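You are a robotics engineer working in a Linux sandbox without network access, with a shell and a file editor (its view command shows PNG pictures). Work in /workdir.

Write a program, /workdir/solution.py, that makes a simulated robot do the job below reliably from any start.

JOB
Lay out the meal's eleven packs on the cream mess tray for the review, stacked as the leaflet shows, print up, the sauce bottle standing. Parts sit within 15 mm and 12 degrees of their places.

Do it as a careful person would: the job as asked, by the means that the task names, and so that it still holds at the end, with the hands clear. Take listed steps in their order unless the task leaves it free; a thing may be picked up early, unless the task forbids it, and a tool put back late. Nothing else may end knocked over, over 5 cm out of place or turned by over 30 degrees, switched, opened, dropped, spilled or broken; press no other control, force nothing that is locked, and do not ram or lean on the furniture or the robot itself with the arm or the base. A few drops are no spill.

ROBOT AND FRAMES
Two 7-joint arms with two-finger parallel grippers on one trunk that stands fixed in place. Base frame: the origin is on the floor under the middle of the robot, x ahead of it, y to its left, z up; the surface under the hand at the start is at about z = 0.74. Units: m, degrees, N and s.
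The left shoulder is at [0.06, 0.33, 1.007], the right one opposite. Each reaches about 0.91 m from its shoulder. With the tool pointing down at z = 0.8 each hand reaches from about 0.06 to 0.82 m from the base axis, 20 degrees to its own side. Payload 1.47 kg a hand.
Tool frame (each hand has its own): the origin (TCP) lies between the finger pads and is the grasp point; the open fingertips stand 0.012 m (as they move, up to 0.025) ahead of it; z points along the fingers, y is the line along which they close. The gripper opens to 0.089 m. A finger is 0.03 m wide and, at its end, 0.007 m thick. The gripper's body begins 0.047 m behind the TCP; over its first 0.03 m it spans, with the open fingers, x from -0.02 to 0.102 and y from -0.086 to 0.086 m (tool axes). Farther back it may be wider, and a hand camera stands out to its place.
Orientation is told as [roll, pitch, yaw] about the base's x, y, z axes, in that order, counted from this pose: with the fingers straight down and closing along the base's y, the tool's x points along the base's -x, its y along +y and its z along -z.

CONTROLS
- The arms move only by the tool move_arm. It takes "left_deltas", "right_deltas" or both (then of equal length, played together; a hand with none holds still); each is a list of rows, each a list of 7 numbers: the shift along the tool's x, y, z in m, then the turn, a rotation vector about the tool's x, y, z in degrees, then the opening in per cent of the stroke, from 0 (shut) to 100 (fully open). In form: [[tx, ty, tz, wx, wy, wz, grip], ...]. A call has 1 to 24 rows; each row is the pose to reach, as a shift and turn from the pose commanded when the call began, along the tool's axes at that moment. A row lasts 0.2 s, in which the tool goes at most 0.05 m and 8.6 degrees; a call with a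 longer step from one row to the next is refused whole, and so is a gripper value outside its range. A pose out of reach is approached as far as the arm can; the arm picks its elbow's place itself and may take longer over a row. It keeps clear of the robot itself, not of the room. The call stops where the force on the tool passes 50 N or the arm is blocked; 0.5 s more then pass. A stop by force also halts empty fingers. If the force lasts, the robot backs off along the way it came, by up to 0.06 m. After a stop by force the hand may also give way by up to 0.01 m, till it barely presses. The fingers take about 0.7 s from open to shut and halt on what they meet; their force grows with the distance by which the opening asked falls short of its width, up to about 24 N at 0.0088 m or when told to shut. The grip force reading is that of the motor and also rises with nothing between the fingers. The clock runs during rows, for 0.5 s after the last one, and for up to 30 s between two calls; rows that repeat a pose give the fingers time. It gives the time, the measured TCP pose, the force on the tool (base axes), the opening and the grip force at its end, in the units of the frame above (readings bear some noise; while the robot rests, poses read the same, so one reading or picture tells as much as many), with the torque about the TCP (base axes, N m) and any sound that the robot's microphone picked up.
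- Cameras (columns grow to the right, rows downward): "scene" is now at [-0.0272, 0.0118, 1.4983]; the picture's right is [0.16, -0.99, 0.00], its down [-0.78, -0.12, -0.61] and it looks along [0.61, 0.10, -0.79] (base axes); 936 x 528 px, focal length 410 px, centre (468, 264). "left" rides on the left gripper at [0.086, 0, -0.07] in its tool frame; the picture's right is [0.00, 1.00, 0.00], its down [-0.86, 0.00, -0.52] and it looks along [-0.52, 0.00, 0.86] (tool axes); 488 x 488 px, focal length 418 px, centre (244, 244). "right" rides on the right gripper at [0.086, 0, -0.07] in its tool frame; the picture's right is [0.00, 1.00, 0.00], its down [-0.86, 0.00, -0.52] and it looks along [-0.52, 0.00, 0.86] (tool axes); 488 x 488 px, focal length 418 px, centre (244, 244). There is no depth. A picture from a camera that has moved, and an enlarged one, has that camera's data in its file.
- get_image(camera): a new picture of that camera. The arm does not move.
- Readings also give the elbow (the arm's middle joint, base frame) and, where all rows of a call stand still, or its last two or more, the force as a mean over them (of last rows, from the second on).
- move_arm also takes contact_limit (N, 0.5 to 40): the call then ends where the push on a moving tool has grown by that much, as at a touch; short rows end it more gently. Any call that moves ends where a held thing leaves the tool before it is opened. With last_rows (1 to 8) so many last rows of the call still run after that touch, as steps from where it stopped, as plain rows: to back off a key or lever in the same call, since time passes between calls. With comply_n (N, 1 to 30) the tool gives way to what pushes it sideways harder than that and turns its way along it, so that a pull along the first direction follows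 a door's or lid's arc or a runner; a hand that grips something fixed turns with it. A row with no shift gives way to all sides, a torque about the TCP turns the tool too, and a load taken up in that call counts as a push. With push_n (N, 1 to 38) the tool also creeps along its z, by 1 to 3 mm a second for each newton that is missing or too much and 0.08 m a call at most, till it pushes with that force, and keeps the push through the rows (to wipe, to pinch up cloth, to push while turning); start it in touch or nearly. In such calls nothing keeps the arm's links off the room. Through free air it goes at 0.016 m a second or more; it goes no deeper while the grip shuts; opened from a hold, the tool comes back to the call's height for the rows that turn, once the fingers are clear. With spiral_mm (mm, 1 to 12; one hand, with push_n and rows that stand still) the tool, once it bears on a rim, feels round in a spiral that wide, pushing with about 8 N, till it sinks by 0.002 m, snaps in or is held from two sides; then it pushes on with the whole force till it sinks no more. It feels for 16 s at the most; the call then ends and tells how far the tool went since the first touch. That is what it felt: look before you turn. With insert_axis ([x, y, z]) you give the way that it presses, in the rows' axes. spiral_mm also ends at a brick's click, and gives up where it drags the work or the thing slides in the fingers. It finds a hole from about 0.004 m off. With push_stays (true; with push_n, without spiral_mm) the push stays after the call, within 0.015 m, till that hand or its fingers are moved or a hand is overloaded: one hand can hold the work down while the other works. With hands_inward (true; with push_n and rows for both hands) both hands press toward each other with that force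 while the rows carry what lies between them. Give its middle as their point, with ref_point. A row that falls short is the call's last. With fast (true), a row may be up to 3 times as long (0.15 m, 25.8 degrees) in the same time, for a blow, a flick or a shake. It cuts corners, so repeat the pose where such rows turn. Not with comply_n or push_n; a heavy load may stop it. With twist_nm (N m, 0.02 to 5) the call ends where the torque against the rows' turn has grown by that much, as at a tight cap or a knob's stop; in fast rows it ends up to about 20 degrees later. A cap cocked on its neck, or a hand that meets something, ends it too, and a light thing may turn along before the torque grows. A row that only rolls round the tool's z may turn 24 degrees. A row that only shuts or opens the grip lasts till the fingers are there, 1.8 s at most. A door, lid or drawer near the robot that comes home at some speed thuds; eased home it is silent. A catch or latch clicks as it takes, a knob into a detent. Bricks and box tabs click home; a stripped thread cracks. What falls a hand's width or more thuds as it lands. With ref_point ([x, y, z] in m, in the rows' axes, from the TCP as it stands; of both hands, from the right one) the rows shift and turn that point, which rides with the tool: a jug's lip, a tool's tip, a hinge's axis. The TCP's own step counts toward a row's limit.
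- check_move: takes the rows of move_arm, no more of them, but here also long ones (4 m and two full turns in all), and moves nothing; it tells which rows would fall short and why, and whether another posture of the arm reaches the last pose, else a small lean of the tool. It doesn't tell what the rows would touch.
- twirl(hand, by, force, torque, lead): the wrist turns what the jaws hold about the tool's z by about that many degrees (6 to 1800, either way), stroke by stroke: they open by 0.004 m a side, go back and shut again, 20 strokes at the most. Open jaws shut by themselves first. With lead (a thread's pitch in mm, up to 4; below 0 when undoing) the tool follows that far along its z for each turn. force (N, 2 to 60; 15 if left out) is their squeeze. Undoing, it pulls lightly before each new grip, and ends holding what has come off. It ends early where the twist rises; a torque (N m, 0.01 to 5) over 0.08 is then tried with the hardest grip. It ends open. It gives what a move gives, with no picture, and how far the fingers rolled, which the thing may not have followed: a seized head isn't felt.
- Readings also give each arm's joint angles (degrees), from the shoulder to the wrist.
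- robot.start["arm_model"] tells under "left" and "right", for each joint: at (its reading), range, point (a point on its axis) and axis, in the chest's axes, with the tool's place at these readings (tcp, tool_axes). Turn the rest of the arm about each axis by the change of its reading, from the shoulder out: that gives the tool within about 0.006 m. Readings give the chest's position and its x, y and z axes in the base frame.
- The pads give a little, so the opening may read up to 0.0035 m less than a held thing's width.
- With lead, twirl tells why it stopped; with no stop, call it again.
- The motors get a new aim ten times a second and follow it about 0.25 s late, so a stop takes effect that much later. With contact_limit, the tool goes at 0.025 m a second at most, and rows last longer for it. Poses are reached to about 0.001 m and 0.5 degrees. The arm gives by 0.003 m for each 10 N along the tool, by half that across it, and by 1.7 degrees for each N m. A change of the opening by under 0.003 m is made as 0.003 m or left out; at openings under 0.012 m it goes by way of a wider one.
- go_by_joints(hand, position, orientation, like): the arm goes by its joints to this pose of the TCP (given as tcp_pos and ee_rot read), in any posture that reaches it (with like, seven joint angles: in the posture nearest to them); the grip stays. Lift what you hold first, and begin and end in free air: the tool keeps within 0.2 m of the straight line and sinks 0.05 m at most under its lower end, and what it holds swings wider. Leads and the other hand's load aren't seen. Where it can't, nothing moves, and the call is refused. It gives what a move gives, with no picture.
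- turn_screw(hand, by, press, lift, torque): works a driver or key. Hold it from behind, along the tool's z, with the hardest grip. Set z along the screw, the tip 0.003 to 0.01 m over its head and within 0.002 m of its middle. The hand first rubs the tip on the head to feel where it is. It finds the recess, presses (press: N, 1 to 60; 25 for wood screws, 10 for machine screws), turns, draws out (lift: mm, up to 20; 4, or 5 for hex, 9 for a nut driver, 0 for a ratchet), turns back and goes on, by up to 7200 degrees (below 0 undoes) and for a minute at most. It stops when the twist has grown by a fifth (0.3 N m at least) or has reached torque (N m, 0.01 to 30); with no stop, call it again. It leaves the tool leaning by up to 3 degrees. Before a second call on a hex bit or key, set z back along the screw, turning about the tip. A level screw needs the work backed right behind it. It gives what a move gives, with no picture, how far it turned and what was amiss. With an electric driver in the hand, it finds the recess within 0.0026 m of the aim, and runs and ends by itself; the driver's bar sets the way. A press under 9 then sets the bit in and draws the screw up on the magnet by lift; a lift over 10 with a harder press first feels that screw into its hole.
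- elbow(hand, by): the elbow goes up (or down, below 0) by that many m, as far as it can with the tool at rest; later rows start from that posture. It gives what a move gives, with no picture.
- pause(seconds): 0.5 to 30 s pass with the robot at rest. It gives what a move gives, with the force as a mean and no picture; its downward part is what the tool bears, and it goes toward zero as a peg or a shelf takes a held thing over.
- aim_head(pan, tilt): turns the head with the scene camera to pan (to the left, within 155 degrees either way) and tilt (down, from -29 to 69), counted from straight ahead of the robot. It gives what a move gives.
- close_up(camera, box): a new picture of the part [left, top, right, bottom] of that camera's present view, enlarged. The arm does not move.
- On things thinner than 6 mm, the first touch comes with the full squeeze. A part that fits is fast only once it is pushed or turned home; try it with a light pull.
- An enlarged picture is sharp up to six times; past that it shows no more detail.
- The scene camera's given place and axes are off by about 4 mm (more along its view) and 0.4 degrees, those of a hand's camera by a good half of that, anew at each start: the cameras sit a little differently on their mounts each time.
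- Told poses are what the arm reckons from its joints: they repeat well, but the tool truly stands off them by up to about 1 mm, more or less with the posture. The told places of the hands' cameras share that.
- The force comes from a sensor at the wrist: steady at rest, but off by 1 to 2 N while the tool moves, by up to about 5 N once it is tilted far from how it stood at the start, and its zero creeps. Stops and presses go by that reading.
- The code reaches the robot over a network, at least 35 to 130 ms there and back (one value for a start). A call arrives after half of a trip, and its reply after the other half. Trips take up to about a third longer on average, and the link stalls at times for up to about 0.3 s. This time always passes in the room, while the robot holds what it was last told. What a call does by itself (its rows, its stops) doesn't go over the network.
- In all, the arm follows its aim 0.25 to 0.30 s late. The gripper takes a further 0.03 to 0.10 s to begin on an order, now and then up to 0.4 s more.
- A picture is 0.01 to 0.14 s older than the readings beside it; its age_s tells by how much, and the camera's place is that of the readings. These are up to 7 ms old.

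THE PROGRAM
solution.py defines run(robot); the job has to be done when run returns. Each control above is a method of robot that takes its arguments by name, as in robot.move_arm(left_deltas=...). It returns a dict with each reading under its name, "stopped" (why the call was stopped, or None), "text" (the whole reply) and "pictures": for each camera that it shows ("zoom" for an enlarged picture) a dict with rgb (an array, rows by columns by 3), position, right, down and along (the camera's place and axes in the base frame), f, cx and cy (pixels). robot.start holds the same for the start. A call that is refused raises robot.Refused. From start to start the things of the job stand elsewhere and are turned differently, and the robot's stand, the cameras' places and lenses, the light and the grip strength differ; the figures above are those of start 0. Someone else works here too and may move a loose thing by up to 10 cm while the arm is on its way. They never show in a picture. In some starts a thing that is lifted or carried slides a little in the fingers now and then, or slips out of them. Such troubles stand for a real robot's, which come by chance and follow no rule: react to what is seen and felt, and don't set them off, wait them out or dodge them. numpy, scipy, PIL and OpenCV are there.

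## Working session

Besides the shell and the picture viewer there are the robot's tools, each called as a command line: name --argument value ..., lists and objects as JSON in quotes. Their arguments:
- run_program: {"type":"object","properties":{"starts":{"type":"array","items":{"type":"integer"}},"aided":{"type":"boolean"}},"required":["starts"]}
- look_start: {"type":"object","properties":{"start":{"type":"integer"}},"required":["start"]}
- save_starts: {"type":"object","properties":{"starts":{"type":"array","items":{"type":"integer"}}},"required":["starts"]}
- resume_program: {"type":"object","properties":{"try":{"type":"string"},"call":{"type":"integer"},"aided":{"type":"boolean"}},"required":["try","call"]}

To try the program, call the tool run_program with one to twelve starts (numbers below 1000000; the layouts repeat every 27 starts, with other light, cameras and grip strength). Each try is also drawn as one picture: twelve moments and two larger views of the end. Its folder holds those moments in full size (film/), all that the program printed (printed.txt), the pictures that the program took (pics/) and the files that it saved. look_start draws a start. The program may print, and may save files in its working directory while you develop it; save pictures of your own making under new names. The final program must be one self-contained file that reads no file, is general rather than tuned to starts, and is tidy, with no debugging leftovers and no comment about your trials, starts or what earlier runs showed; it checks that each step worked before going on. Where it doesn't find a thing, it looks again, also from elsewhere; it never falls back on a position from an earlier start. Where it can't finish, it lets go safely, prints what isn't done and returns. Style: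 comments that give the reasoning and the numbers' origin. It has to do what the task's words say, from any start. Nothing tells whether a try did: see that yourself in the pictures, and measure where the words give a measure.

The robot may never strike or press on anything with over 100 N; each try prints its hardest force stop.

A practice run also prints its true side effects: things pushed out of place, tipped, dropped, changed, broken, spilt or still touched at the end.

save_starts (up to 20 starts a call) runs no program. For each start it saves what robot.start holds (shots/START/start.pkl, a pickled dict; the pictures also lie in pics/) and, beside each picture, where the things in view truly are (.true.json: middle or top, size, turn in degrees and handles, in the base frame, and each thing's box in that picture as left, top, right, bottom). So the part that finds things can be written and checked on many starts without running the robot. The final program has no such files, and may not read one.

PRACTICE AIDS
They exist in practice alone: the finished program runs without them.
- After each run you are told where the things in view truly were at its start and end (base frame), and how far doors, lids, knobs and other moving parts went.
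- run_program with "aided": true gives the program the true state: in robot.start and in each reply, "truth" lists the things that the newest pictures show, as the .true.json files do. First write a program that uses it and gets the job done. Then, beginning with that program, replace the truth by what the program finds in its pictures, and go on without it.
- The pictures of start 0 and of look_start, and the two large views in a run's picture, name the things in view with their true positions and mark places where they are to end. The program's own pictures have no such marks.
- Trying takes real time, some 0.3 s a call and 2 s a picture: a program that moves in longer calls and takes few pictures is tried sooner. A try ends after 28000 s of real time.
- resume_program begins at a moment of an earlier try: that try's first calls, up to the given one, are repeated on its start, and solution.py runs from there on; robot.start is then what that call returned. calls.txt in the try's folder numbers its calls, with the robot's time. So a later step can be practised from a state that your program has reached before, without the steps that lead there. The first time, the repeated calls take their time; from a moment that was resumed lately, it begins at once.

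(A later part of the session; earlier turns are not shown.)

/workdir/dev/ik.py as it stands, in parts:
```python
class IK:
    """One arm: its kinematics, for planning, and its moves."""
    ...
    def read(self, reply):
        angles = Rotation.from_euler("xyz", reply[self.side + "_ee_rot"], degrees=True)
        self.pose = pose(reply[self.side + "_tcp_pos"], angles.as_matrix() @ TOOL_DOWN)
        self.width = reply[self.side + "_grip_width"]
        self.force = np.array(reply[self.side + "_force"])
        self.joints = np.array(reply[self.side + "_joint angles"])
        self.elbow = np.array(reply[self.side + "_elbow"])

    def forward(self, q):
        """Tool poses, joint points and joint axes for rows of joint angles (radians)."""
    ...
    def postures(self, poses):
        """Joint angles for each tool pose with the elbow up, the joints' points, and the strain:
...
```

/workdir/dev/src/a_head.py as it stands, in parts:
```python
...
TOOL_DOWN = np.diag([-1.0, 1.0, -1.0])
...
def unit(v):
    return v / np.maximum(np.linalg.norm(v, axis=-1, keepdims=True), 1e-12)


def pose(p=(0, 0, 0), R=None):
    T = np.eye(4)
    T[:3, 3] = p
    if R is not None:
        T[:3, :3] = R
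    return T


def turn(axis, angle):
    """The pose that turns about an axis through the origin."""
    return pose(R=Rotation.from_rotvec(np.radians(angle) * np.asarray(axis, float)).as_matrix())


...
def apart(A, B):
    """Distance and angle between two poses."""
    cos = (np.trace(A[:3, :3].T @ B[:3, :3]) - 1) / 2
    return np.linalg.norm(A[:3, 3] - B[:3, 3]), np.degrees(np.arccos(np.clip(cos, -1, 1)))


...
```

```bash
cd /workdir/runs; sed -n 1,75p 015_start8/log.txt | cut -c1-190
```

```text
1 t0   check left hand would fall short: row 10, 11, 12, 13, 14, 15, 16, 17, 18, 19, 20, 21, 22, 23, 24 (row 10: the arm would meet the robot's body; short by 0.003 m and 1.
3 t5.5   move l 24  -> [0.3519, 0.4955, 1.0291] [0.1, 0.1, 162.1] F[0.0, 0.0, 0.3] w0.0889 j [-26, 82, -22]  
4 t7.3   move l 6  -> [0.32, 0.5607, 1.0402] [0.1, 0.1, -160.0] F[0.2, 0.5, -0.4] w0.0889 j [-25, 82, 2]  
5 t8.6   time: 8.6[-0.0389, 0.3278, 1.2881][-12.8, -28.5, -23.0, 129.5, -11.1, 77.1, -10.8]
6 t8.6   check right hand would fall short: row 10, 11, 12, 13, 14, 15, 16, 17, 18, 19, 20, 21, 22, 23, 24 (row 10: the arm would meet the robot's body; short by 0.012 m and 5
8 t14.1   move r 24  -> [0.3556, -0.4982, 1.0283] [-0.2, 0.3, -162.0] F[0.2, -0.1, -0.1] w0.0889 j [-20, 79, -28]  
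9 t15.8   move r 6  -> [0.3205, -0.5606, 1.0397] [-0.1, -0.1, 159.9] F[0.1, -0.2, -0.2] w0.0889 j [-19, 80, -3]  
10 t17.0   time: 17.0[-0.034, -0.3218, 1.2889][-15.9, -27.6, -20.6, 129.3, -9.6, 77.0, -12.2]
15 t18.1 lay cracker left cost 0.1 grip 0.0 width 0.016
16 t23.3   move l 15  -> [0.7021, 0.2279, 0.8893] [-0.4, -0.1, -152.1] F[-0.1, 0.2, 0.4] w0.0382 j [0, 68, 37]  
18 t25.9   move l 4 {'contact_limit': 4} -> [0.7018, 0.2282, 0.8439] [-0.3, 0.0, -152.1] F[-0.2, 0.1, 0.0] w0.0382 j [0, 62, 37]  
19 t27.3   move l 4 {'contact_limit': 3.0} -> [0.7024, 0.2283, 0.8292] [-0.3, 0.0, -152.1] F[-0.1, 0.3, 0.0] w0.0382 j [0, 60, 37]  
20 t28.7   move l 2  -> [0.7024, 0.2283, 0.8297] [-0.2, 0.0, -152.1] F[0.3, 0.4, 1.1] w0.0122 j [0, 60, 37]  
21 t30.2   move l 5  -> [0.702, 0.2283, 0.8784] [-0.3, -0.1, -152.1] F[-0.2, 0.3, -0.8] w0.0122 j [0, 66, 37]  
22 t35.0   move l 21  -> [0.5639, -0.049, 0.8462] [45.1, 0.0, -91.3] F[0.1, -0.4, -1.0] w0.0122 j [-37, 5, 175]  
23 t35.0 HELD cracker [ 1.1  0.6 -0.9] tilt 0
24 t36.1   move l 2  -> [0.5636, -0.0489, 0.8248] [45.0, 0.1, -91.3] F[0.3, -0.4, -1.1] w0.0122 j [-36, 2, 176]  
25 t38.3   move l 8 {'contact_limit': 2.0} -> [0.5633, -0.0485, 0.8019] [45.0, -0.1, -91.2] F[0.1, -0.3, -1.2] w0.0122 j [-16, -2, 163] stopped in row 8 (left hand): the force on the tool ch
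26 t39.6   move l 2  -> [0.5633, -0.0485, 0.8018] [45.0, -0.1, -91.2] F[0.1, -0.5, -0.8] w0.0418 j [-16, -2, 163]  
27 t43.8   move l 17  -> [0.5267, -0.049, 0.8752] [45.0, 0.0, -90.7] F[0.3, -0.2, -0.6] w0.0418 j [-3, 6, 150]  
29 t48.0   move l 18  -> [0.3176, 0.5585, 1.0412] [-0.2, 0.0, -160.0] F[-0.1, 0.4, 0.0] w0.0418 j [13, 78, -34]  
30 t49.1   time: 49.1[0.0339, 0.238, 1.2891][115.7, 28.0, -161.6, 129.7, 8.5, 77.0, -29.7]
32 t49.1 RESULT cracker(6 1 0/0)
33 t49.1 lay sachet left cost 0.5 grip 0.0 width 0.008
34 t54.2   move l 16  -> [0.7249, 0.1887, 0.8818] [-0.2, 0.2, -151.8] F[-0.1, 0.2, 0.2] w0.0295 j [-38, 78, 56]  
36 t57.6   move l 4 {'contact_limit': 4} -> [0.7243, 0.1871, 0.837] [-0.2, 0.2, -151.8] F[0.0, 0.2, 0.2] w0.0295 j [-39, 73, 57]  
37 t59.0   move l 4 {'contact_limit': 3.0} -> [0.7246, 0.1874, 0.822] [-0.2, 0.2, -151.8] F[-0.4, 0.0, 0.4] w0.0295 j [-39, 71, 57]  
38 t60.4   move l 2  -> [0.7246, 0.1875, 0.8219] [-0.2, 0.2, -151.8] F[-0.4, 0.0, 0.2] w0.0072 j [-39, 71, 57]  
39 t61.9   move l 5  -> [0.7243, 0.1865, 0.8719] [-0.2, 0.2, -151.8] F[-0.1, 0.0, -0.3] w0.0072 j [-38, 77, 56]  
40 t66.7   move l 19  -> [0.4616, -0.0891, 0.9003] [44.5, 0.6, -91.6] F[0.5, -0.4, -0.7] w0.0072 j [-147, 125, 175]  
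41 t67.5   time: 67.5[0.3459, 0.304, 0.9282][175.3, -109.0, -70.6, 124.0, -147.3, 124.7, 175.4]
42 t69.5   move l 7  -> [0.4592, -0.0937, 0.8442] [44.8, 0.1, -91.5] F[0.3, -0.4, -0.8] w0.0072 j [-156, 122, 175]  
42 t69.5 SETBACK the arm fell short
44 t73.8   move l 18  -> [0.7238, 0.1871, 0.8742] [0.1, 0.3, -151.8] F[0.2, -0.1, 0.2] w0.0072 j [-99, 106, 66]  
45 t77.0   move l 13 {'contact_limit': 2.0} -> [0.724, 0.1883, 0.8229] [0.0, 0.4, -151.7] F[0.0, 0.1, -0.1] w0.0072 j [-103, 104, 67]  
46 t78.3   move l 2  -> [0.724, 0.1882, 0.823] [0.0, 0.4, -151.7] F[0.0, 0.0, 0.2] w0.0299 j [-103, 104, 67]  
47 t79.7   move l 4  -> [0.7239, 0.1881, 0.8829] [0.0, 0.4, -151.7] F[-0.1, 0.2, 0.0] w0.0299 j [-99, 108, 66]  
49 t83.6   move l 16  -> [0.3171, 0.5592, 1.042] [0.1, 0.4, -159.8] F[0.0, 0.0, 0.1] w0.0299 j [-67, 145, 52]  
50 t85.1   time: 85.1[-0.0921, 0.5131, 1.186][40.3, -59.0, -51.0, 126.0, -42.5, 97.5, 21.2]
52 t85.1 RESULT sachet(239 286 40/90)
53 t85.1 lay sachet left cost 0.4 grip 0.0 width 0.008
54 t89.4   move l 16  -> [0.723, 0.189, 0.8829] [0.0, 0.1, -151.8] F[0.0, 0.1, 0.0] w0.0299 j [-46, 81, 59]  
56 t92.1   move l 4 {'contact_limit': 4} -> [0.7231, 0.1895, 0.8377] [0.0, 0.2, -151.8] F[0.0, 0.2, 0.2] w0.0299 j [-48, 76, 60]  
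57 t93.4   move l 4 {'contact_limit': 3.0} -> [0.7229, 0.1895, 0.8224] [0.0, 0.2, -151.8] F[-0.1, 0.2, 0.3] w0.0299 j [-48, 74, 61]  
58 t94.8   move l 2  -> [0.723, 0.1894, 0.8227] [0.0, 0.2, -151.8] F[-0.1, 0.2, 0.3] w0.0072 j [-48, 74, 61]  
59 t96.4   move l 5  -> [0.7228, 0.1887, 0.8732] [-0.1, 0.1, -151.8] F[0.0, 0.3, -0.3] w0.0072 j [-47, 80, 59]  
60 t101.2   move l 19  -> [0.4613, -0.0889, 0.9005] [44.3, 0.8, -91.5] F[0.2, -0.2, -0.7] w0.0072 j [-147, 125, 175]  
61 t102.1   time: 102.1[0.3461, 0.303, 0.9291][175.5, -108.9, -70.4, 123.9, -147.0, 125.0, 175.3]
62 t104.1   move l 7  -> [0.4595, -0.0926, 0.8447] [45.3, 0.4, -91.4] F[0.3, -0.3, -0.5] w0.0072 j [-156, 122, 175]  
62 t104.1 SETBACK the arm fell short
64 t108.5   move l 18  -> [0.7234, 0.188, 0.8696] [0.0, 0.0, -151.9] F[0.0, 0.2, -0.1] w0.0072 j [-100, 107, 66]  
65 t111.9   move l 13 {'contact_limit': 2.0} -> [0.7237, 0.188, 0.8229] [0.0, 0.0, -151.9] F[-0.1, 0.1, 0.3] w0.0072 j [-103, 104, 66] stopped in row 13 (left hand): the force on the tool ch
66 t113.2   move l 2  -> [0.7237, 0.1881, 0.8229] [0.0, 0.0, -151.9] F[0.1, 0.3, 0.2] w0.0299 j [-103, 104, 66]  
67 t115.4   move l 4  -> [0.7239, 0.1886, 0.8826] [0.0, 0.0, -151.9] F[-0.2, 0.3, 0.1] w0.0299 j [-100, 108, 65]  
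69 t120.0   move l 16  -> [0.3203, 0.5611, 1.0394] [0.2, -0.4, -160.1] F[0.1, 0.2, 0.0] w0.0299 j [-67, 145, 51]  
70 t121.6   time: 121.6[-0.088, 0.5139, 1.1882][41.2, -58.4, -52.1, 125.3, -42.4, 97.5, 20.6]
72 t121.6 RESULT sachet(239 286 40/90)
73 t121.6 lay sachet left cost 0.4 grip 0.0 width 0.008
74 t125.8   move l 16  -> [0.7236, 0.1885, 0.8803] [0.1, -0.3, -152.3] F[0.2, 0.2, 0.0] w0.0299 j [-46, 81, 58]  
76 t128.4   move l 4 {'contact_limit': 4} -> [0.7233, 0.188, 0.8352] [0.1, -0.2, -152.3] F[-0.1, 0.0, 0.4] w0.0299 j [-48, 76, 59]  
77 t129.8   move l 4 {'contact_limit': 3.0} -> [0.7234, 0.1885, 0.8199] [0.1, -0.2, -152.3] F[0.1, 0.2, 0.4] w0.0299 j [-48, 75, 60]  
78 t131.2   move l 2  -> [0.7234, 0.1885, 0.8197] [0.1, -0.2, -151.8] F[0.0, 0.1, 0.2] w0.0072 j [-48, 74, 60]  
79 t132.7   move l 5  -> [0.7233, 0.188, 0.8706] [0.1, -0.2, -151.9] F[0.3, 0.1, -0.2] w0.0072 j [-47, 80, 59]  
80 t137.4   move l 19  -> [0.4601, -0.0892, 0.9006] [44.5, 0.3, -91.6] F[1.0, -0.1, 0.0] w0.0072 j [-148, 125, 175]  
81 t138.3   time: 138.3[0.3449, 0.304, 0.925][175.2, -109.6, -70.5, 124.6, -148.1, 124.8, 175.2]
82 t140.2   move l 7  -> [0.4583, -0.0937, 0.8453] [44.9, 0.3, -91.2] F[0.4, -0.6, -0.6] w0.0072 j [-156, 122, 176]  
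82 t140.2 SETBACK the arm fell short
84 t144.7   move l 18  -> [0.7247, 0.1878, 0.8714] [0.0, 0.3, -151.8] F[-0.1, 0.1, -0.4] w0.0072 j [-100, 106, 66]  
85 t147.8   move l 13 {'contact_limit': 2.0} -> [0.725, 0.188, 0.8212] [0.4, 0.1, -152.3] F[-0.1, 0.0, -0.1] w0.0072 j [-102, 103, 66]  
86 t149.0   move l 2  -> [0.725, 0.188, 0.8212] [0.4, 0.1, -152.3] F[0.0, 0.1, 0.4] w0.0299 j [-102, 103, 66]  
87 t150.4   move l 4  -> [0.7247, 0.1871, 0.8815] [0.4, 0.0, -152.4] F[-0.1, 0.0, 0.1] w0.0299 j [-99, 107, 65]  
89 t154.2   move l 16  -> [0.3217, 0.5609, 1.0391] [0.3, 0.0, -160.1] F[0.5, -0.2, 0.2] w0.0299 j [-68, 145, 51]  
90 t155.8   time: 155.8[-0.0871, 0.5172, 1.187][41.7, -58.7, -52.4, 125.2, -42.9, 97.4, 20.9]
92 t155.8 RESULT sachet(240 287 40/90)
93 t155.8 lay sachet left cost 0.5 grip 0.0 width 0.008
```

```bash
cd /workdir; cat > dev/exp5.py <<'E'
import time
def run(robot):
    np.set_printoptions(precision=3,suppress=True,linewidth=170)
    for side in ('left','right'):
        ik=IK(robot,side); sg=ik.sign; t=0
        def P(x,y,z,tw,lean=(0,0)): return pose((x,y,z))@pose(R=Rotation.from_rotvec(np.radians([*lean,0])).as_matrix())@turn(Z,tw)@pose(R=TOOL_DOWN)
        last=robot.start
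        for T in [P(.32,.56*sg,1.04,180+20*sg),P(.72,.19*sg,.93,-152*sg),P(.46,-.09*sg,.93,-91*sg,(45*sg,0)),P(.32,.56*sg,1.04,180+20*sg),P(.5,.3*sg,.93,20*sg),P(.5,.3*sg,.93,-60*sg),P(.55,0,.95,0,(0,45)),P(.32,.56*sg,1.04,180+20*sg)]:
            q,_,st=ik.postures([T]); q=q[0]; q0=ik.joints
            path=ik.forward(np.radians(np.linspace(q0,q,30)))[0][:,:3,3]
            d=unit(path[-1]-path[0]); r=path-path[0]; dev=np.linalg.norm(r-np.outer(r@d,d),axis=1).max(); sink=min(path[0,2],path[-1,2])-path[:,2].min()
            t0=time.time()
            try:
                o=robot.go_by_joints(hand=side,position=T[:3,3].tolist(),orientation=Rotation.from_matrix(T[:3,:3]@TOOL_DOWN).as_euler('xyz',degrees=True).tolist(),like=q.tolist())
            except robot.Refused as e:
                print('REF',q.round(),e); continue
            ik.read(o)
            print(q.round(),(ik.joints-q).round(),'dq %.0f dt %.1f real %.1f dev %.2f sink %.2f'%(np.abs(q-q0).max(),o['time']-t,time.time()-t0,dev,sink),'err %.4f %.1f'%apart(ik.pose,T),o['stopped'] or ''); t=o['time']
        print([l for l in o['text'].split('\n') if not l.startswith(('left','right','chest','time','head'))])
E
cat dev/src/a_head.py dev/ik.py dev/exp5.py > solution.py
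```

```text
(no output)
```

run_program --starts '[1]' --aided true

```text
start 1: the program ran to its end; ended at 45 s after 16 calls; force stops 0; side effects: none; picture: runs/016_start1/film.png
truly, at the start (base frame, m): mess tray middle [0.486, -0.044, 0.749], turned 162.0 degrees; stew carton middle [0.644, -0.408, 0.809], turned -84.0 degrees; heater sleeve middle [0.639, -0.361, 0.806], turned -84.0 degrees; raisin pouch middle [0.686, -0.261, 0.802], turned -84.0 degrees; cake pouch middle [0.57, -0.274, 0.802], turned -84.0 degrees; sundries pack middle [0.634, -0.314, 0.798], turned -84.0 degrees; cracker pouch middle [0.637, 0.283, 0.791], turned -109.0 degrees; jam pouch middle [0.639, 0.42, 0.748], turned -85.0 degrees; mint roll middle [0.411, 0.219, 0.749], turned -25.0 degrees; orange drink sachet middle [0.621, 0.238, 0.787], turned -109.0 degrees; match box middle [0.778, 0.466, 0.748], turned 52.0 degrees; mini sauce bottle middle [0.793, 0.253, 0.772], turned 106.0 degrees; pouch rack middle [0.636, -0.338, 0.764], turned -83.0 degrees; pouch rack middle [0.629, 0.26, 0.764], turned -109.0 degrees
truly, at the end (base frame, m): mess tray middle [0.486, -0.044, 0.749], turned 162.0 degrees; stew carton middle [0.644, -0.408, 0.809], turned -84.0 degrees; heater sleeve middle [0.639, -0.361, 0.806], turned -84.0 degrees; raisin pouch middle [0.686, -0.261, 0.802], turned -84.0 degrees; cake pouch middle [0.57, -0.274, 0.802], turned -84.0 degrees; sundries pack middle [0.634, -0.314, 0.798], turned -84.0 degrees; cracker pouch middle [0.637, 0.283, 0.791], turned -109.0 degrees; jam pouch middle [0.639, 0.42, 0.748], turned -85.0 degrees; mint roll middle [0.411, 0.219, 0.749], turned -25.0 degrees; orange drink sachet middle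 [0.621, 0.238, 0.787], turned -109.0 degrees; match box middle [0.778, 0.466, 0.748], turned 52.0 degrees; mini sauce bottle middle [0.793, 0.253, 0.772], turned 106.0 degrees
[-42. -26.  -0. 130.  -0.  76. -22.] [ 2.  0. -1. -0. -0.  0.  0.] dq 136 dt 3.5 real 2.9 dev 0.04 sink 0.00 err 0.0005 0.3 
[12. 46.  0. 56.  0. 78. 40.] [-0.  0.  1. -0. -1.  0.  0.] dq 73 dt 2.3 real 1.9 dev 0.11 sink 0.00 err 0.0010 0.2 
REF [ 59.  79. -18.  26. -15. 136. 130.] it found no way there; nothing moved
[-42. -26.  -0. 130.  -0.  76. -22.] [ 2.  0. -1. -0. -1. -0.  1.] dq 74 dt 3.1 real 2.4 dev 0.11 sink 0.00 err 0.0008 0.2 
[   4.   -3.   -0.  127.   -0.   56. -156.] [-4. -0.  4.  0.  0. -0. -0.] dq 135 dt 4.3 real 3.4 dev 0.04 sink 0.00 err 0.0002 0.2 
[  4.  -3.  -0. 127.  -0.  56. 124.] [-10.  -0.  10.  -0.   1.   0.  -0.] dq 280 dt 6.3 real 5.3 dev 0.00 sink 0.00 err 0.0005 0.1 
REF [  39.   67. -167.   26.  180.  147. -158.] it found no way there; nothing moved
[-42. -26.  -0. 130.  -0.  76. -22.] [ 2. -0. -1. -0. -1. -0.  1.] dq 145 dt 3.7 real 3.5 dev 0.04 sink 0.00 err 0.0002 0.2 
[]
[-41. -26.   0. 130.  -0.  76. -21.] [ 2. -0. -1.  0. -1. -0.  0.] dq 143 dt 26.8 real 4.4 dev 0.06 sink 0.00 err 0.0002 0.3 
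[12. 46. -0. 56. -0. 78. 40.] [-0. -0.  0.  0. -0. -0.  0.] dq 74 dt 2.3 real 3.0 dev 0.11 sink 0.00 err 0.0008 0.1 
REF [ 59.  79. -18.  26. -15. 136. 130.] it found no way there; nothing moved
[-41. -26.   0. 130.  -0.  76. -21.] [ 2. -0. -2.  0. -0. -0.  0.] dq 74 dt 2.4 real 2.4 dev 0.11 sink 0.00 err 0.0005 0.4 
[   4.   -3.    0.  127.   -0.   56. -156.] [-4.  0.  4. -0.  0.  0. -0.] dq 135 dt 3.4 real 3.3 dev 0.04 sink 0.00 err 0.0005 0.2 
[  4.  -3.   0. 127.  -0.  56. 124.] [-10.  -0.  10.   0.   1.  -0.  -1.] dq 280 dt 6.3 real 6.2 dev 0.00 sink 0.00 err 0.0002 0.2 
REF [  39.   67. -167.   26.  180.  147. -158.] it found no way there; nothing moved
[-41. -26.   0. 130.  -0.  76. -21.] [ 2. -0. -1.  0. -1. -0.  1.] dq 145 dt 3.8 real 3.1 dev 0.04 sink 0.00 err 0.0004 0.4 
[]
```

```bash
cd /workdir/dev; cat > t_err.py <<'E'
"""signed lay error along the pack's travel direction, from logs"""
import re,sys,glob,pickle
exec(open('/workdir/dev/common.py').read())
for d in sys.argv[1:]:
    L=open(d+'/log.txt').read().split('\n'); out=[]
    tray=pickle.load(open(d+'/shots.pkl','rb'))[-1]['at']['tray']
    for i,l in enumerate(L):
        m=re.search(r' lay (\w+)',l)
        if not m: continue
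        blk=[]
        for k in L[i+1:]:
            blk.append(k)
            if 'RESULT' in k: break
        if any('SETBACK' in k for k in blk): continue
        mv=[k for k in blk if "'contact_limit': 2.0" in k][-1]
        rot=eval(re.findall(r'\[[^\]]*\]',mv)[1]); R=Rotation.from_euler('xyz',rot,degrees=True).as_matrix()@TOOL_DOWN
        e=np.array([float(v) for v in re.search(r'\((.*)/',blk[-1]).group(1).split()])
        way=unit(R[:,2]*(1,1,0)); s=np.sign(way@tray[:3,0])
        out.append('%s %+.0f/%+.0f(%.0f)'%(m.group(1)[:4],e[0]*s,e[1]*s,np.degrees(np.arcsin(-R[2,2]))))
    print(d[-12:],' '.join(out))
E
python3 t_err.py ../runs/014_start1 ../runs/015_start{5,8,9,19}
```

```text
s/014_start1 crac +4/+1(45) sach -3/+1(45) stew -2/+0(45) heat -3/+1(45) cake +33/-2(45) rais +32/+1(45) sund -3/+2(45)
s/015_start5 crac +4/+0(45) sach -4/+1(45) stew -4/+1(45) heat -6/-2(45) cake -25/+0(45) rais -25/-1(45) sund -6/-2(45)
s/015_start8 crac +6/+1(45) stew +0/-0(45) heat -1/-1(45) cake -12/-0(45) rais -14/-0(45) sund +14/+1(45)
s/015_start9 crac +2/-1(45) sach -4/+1(45) stew -2/+0(40) heat -5/+0(40) cake -25/-2(44) rais -21/-0(45) sund +10/+1(45)
/015_start19 crac +6/-1(45) sach +5/+0(45) stew +2/+0(45) heat -2/-0(45) cake -21/-0(45) rais -21/+2(44) sund +8/-1(44)
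```

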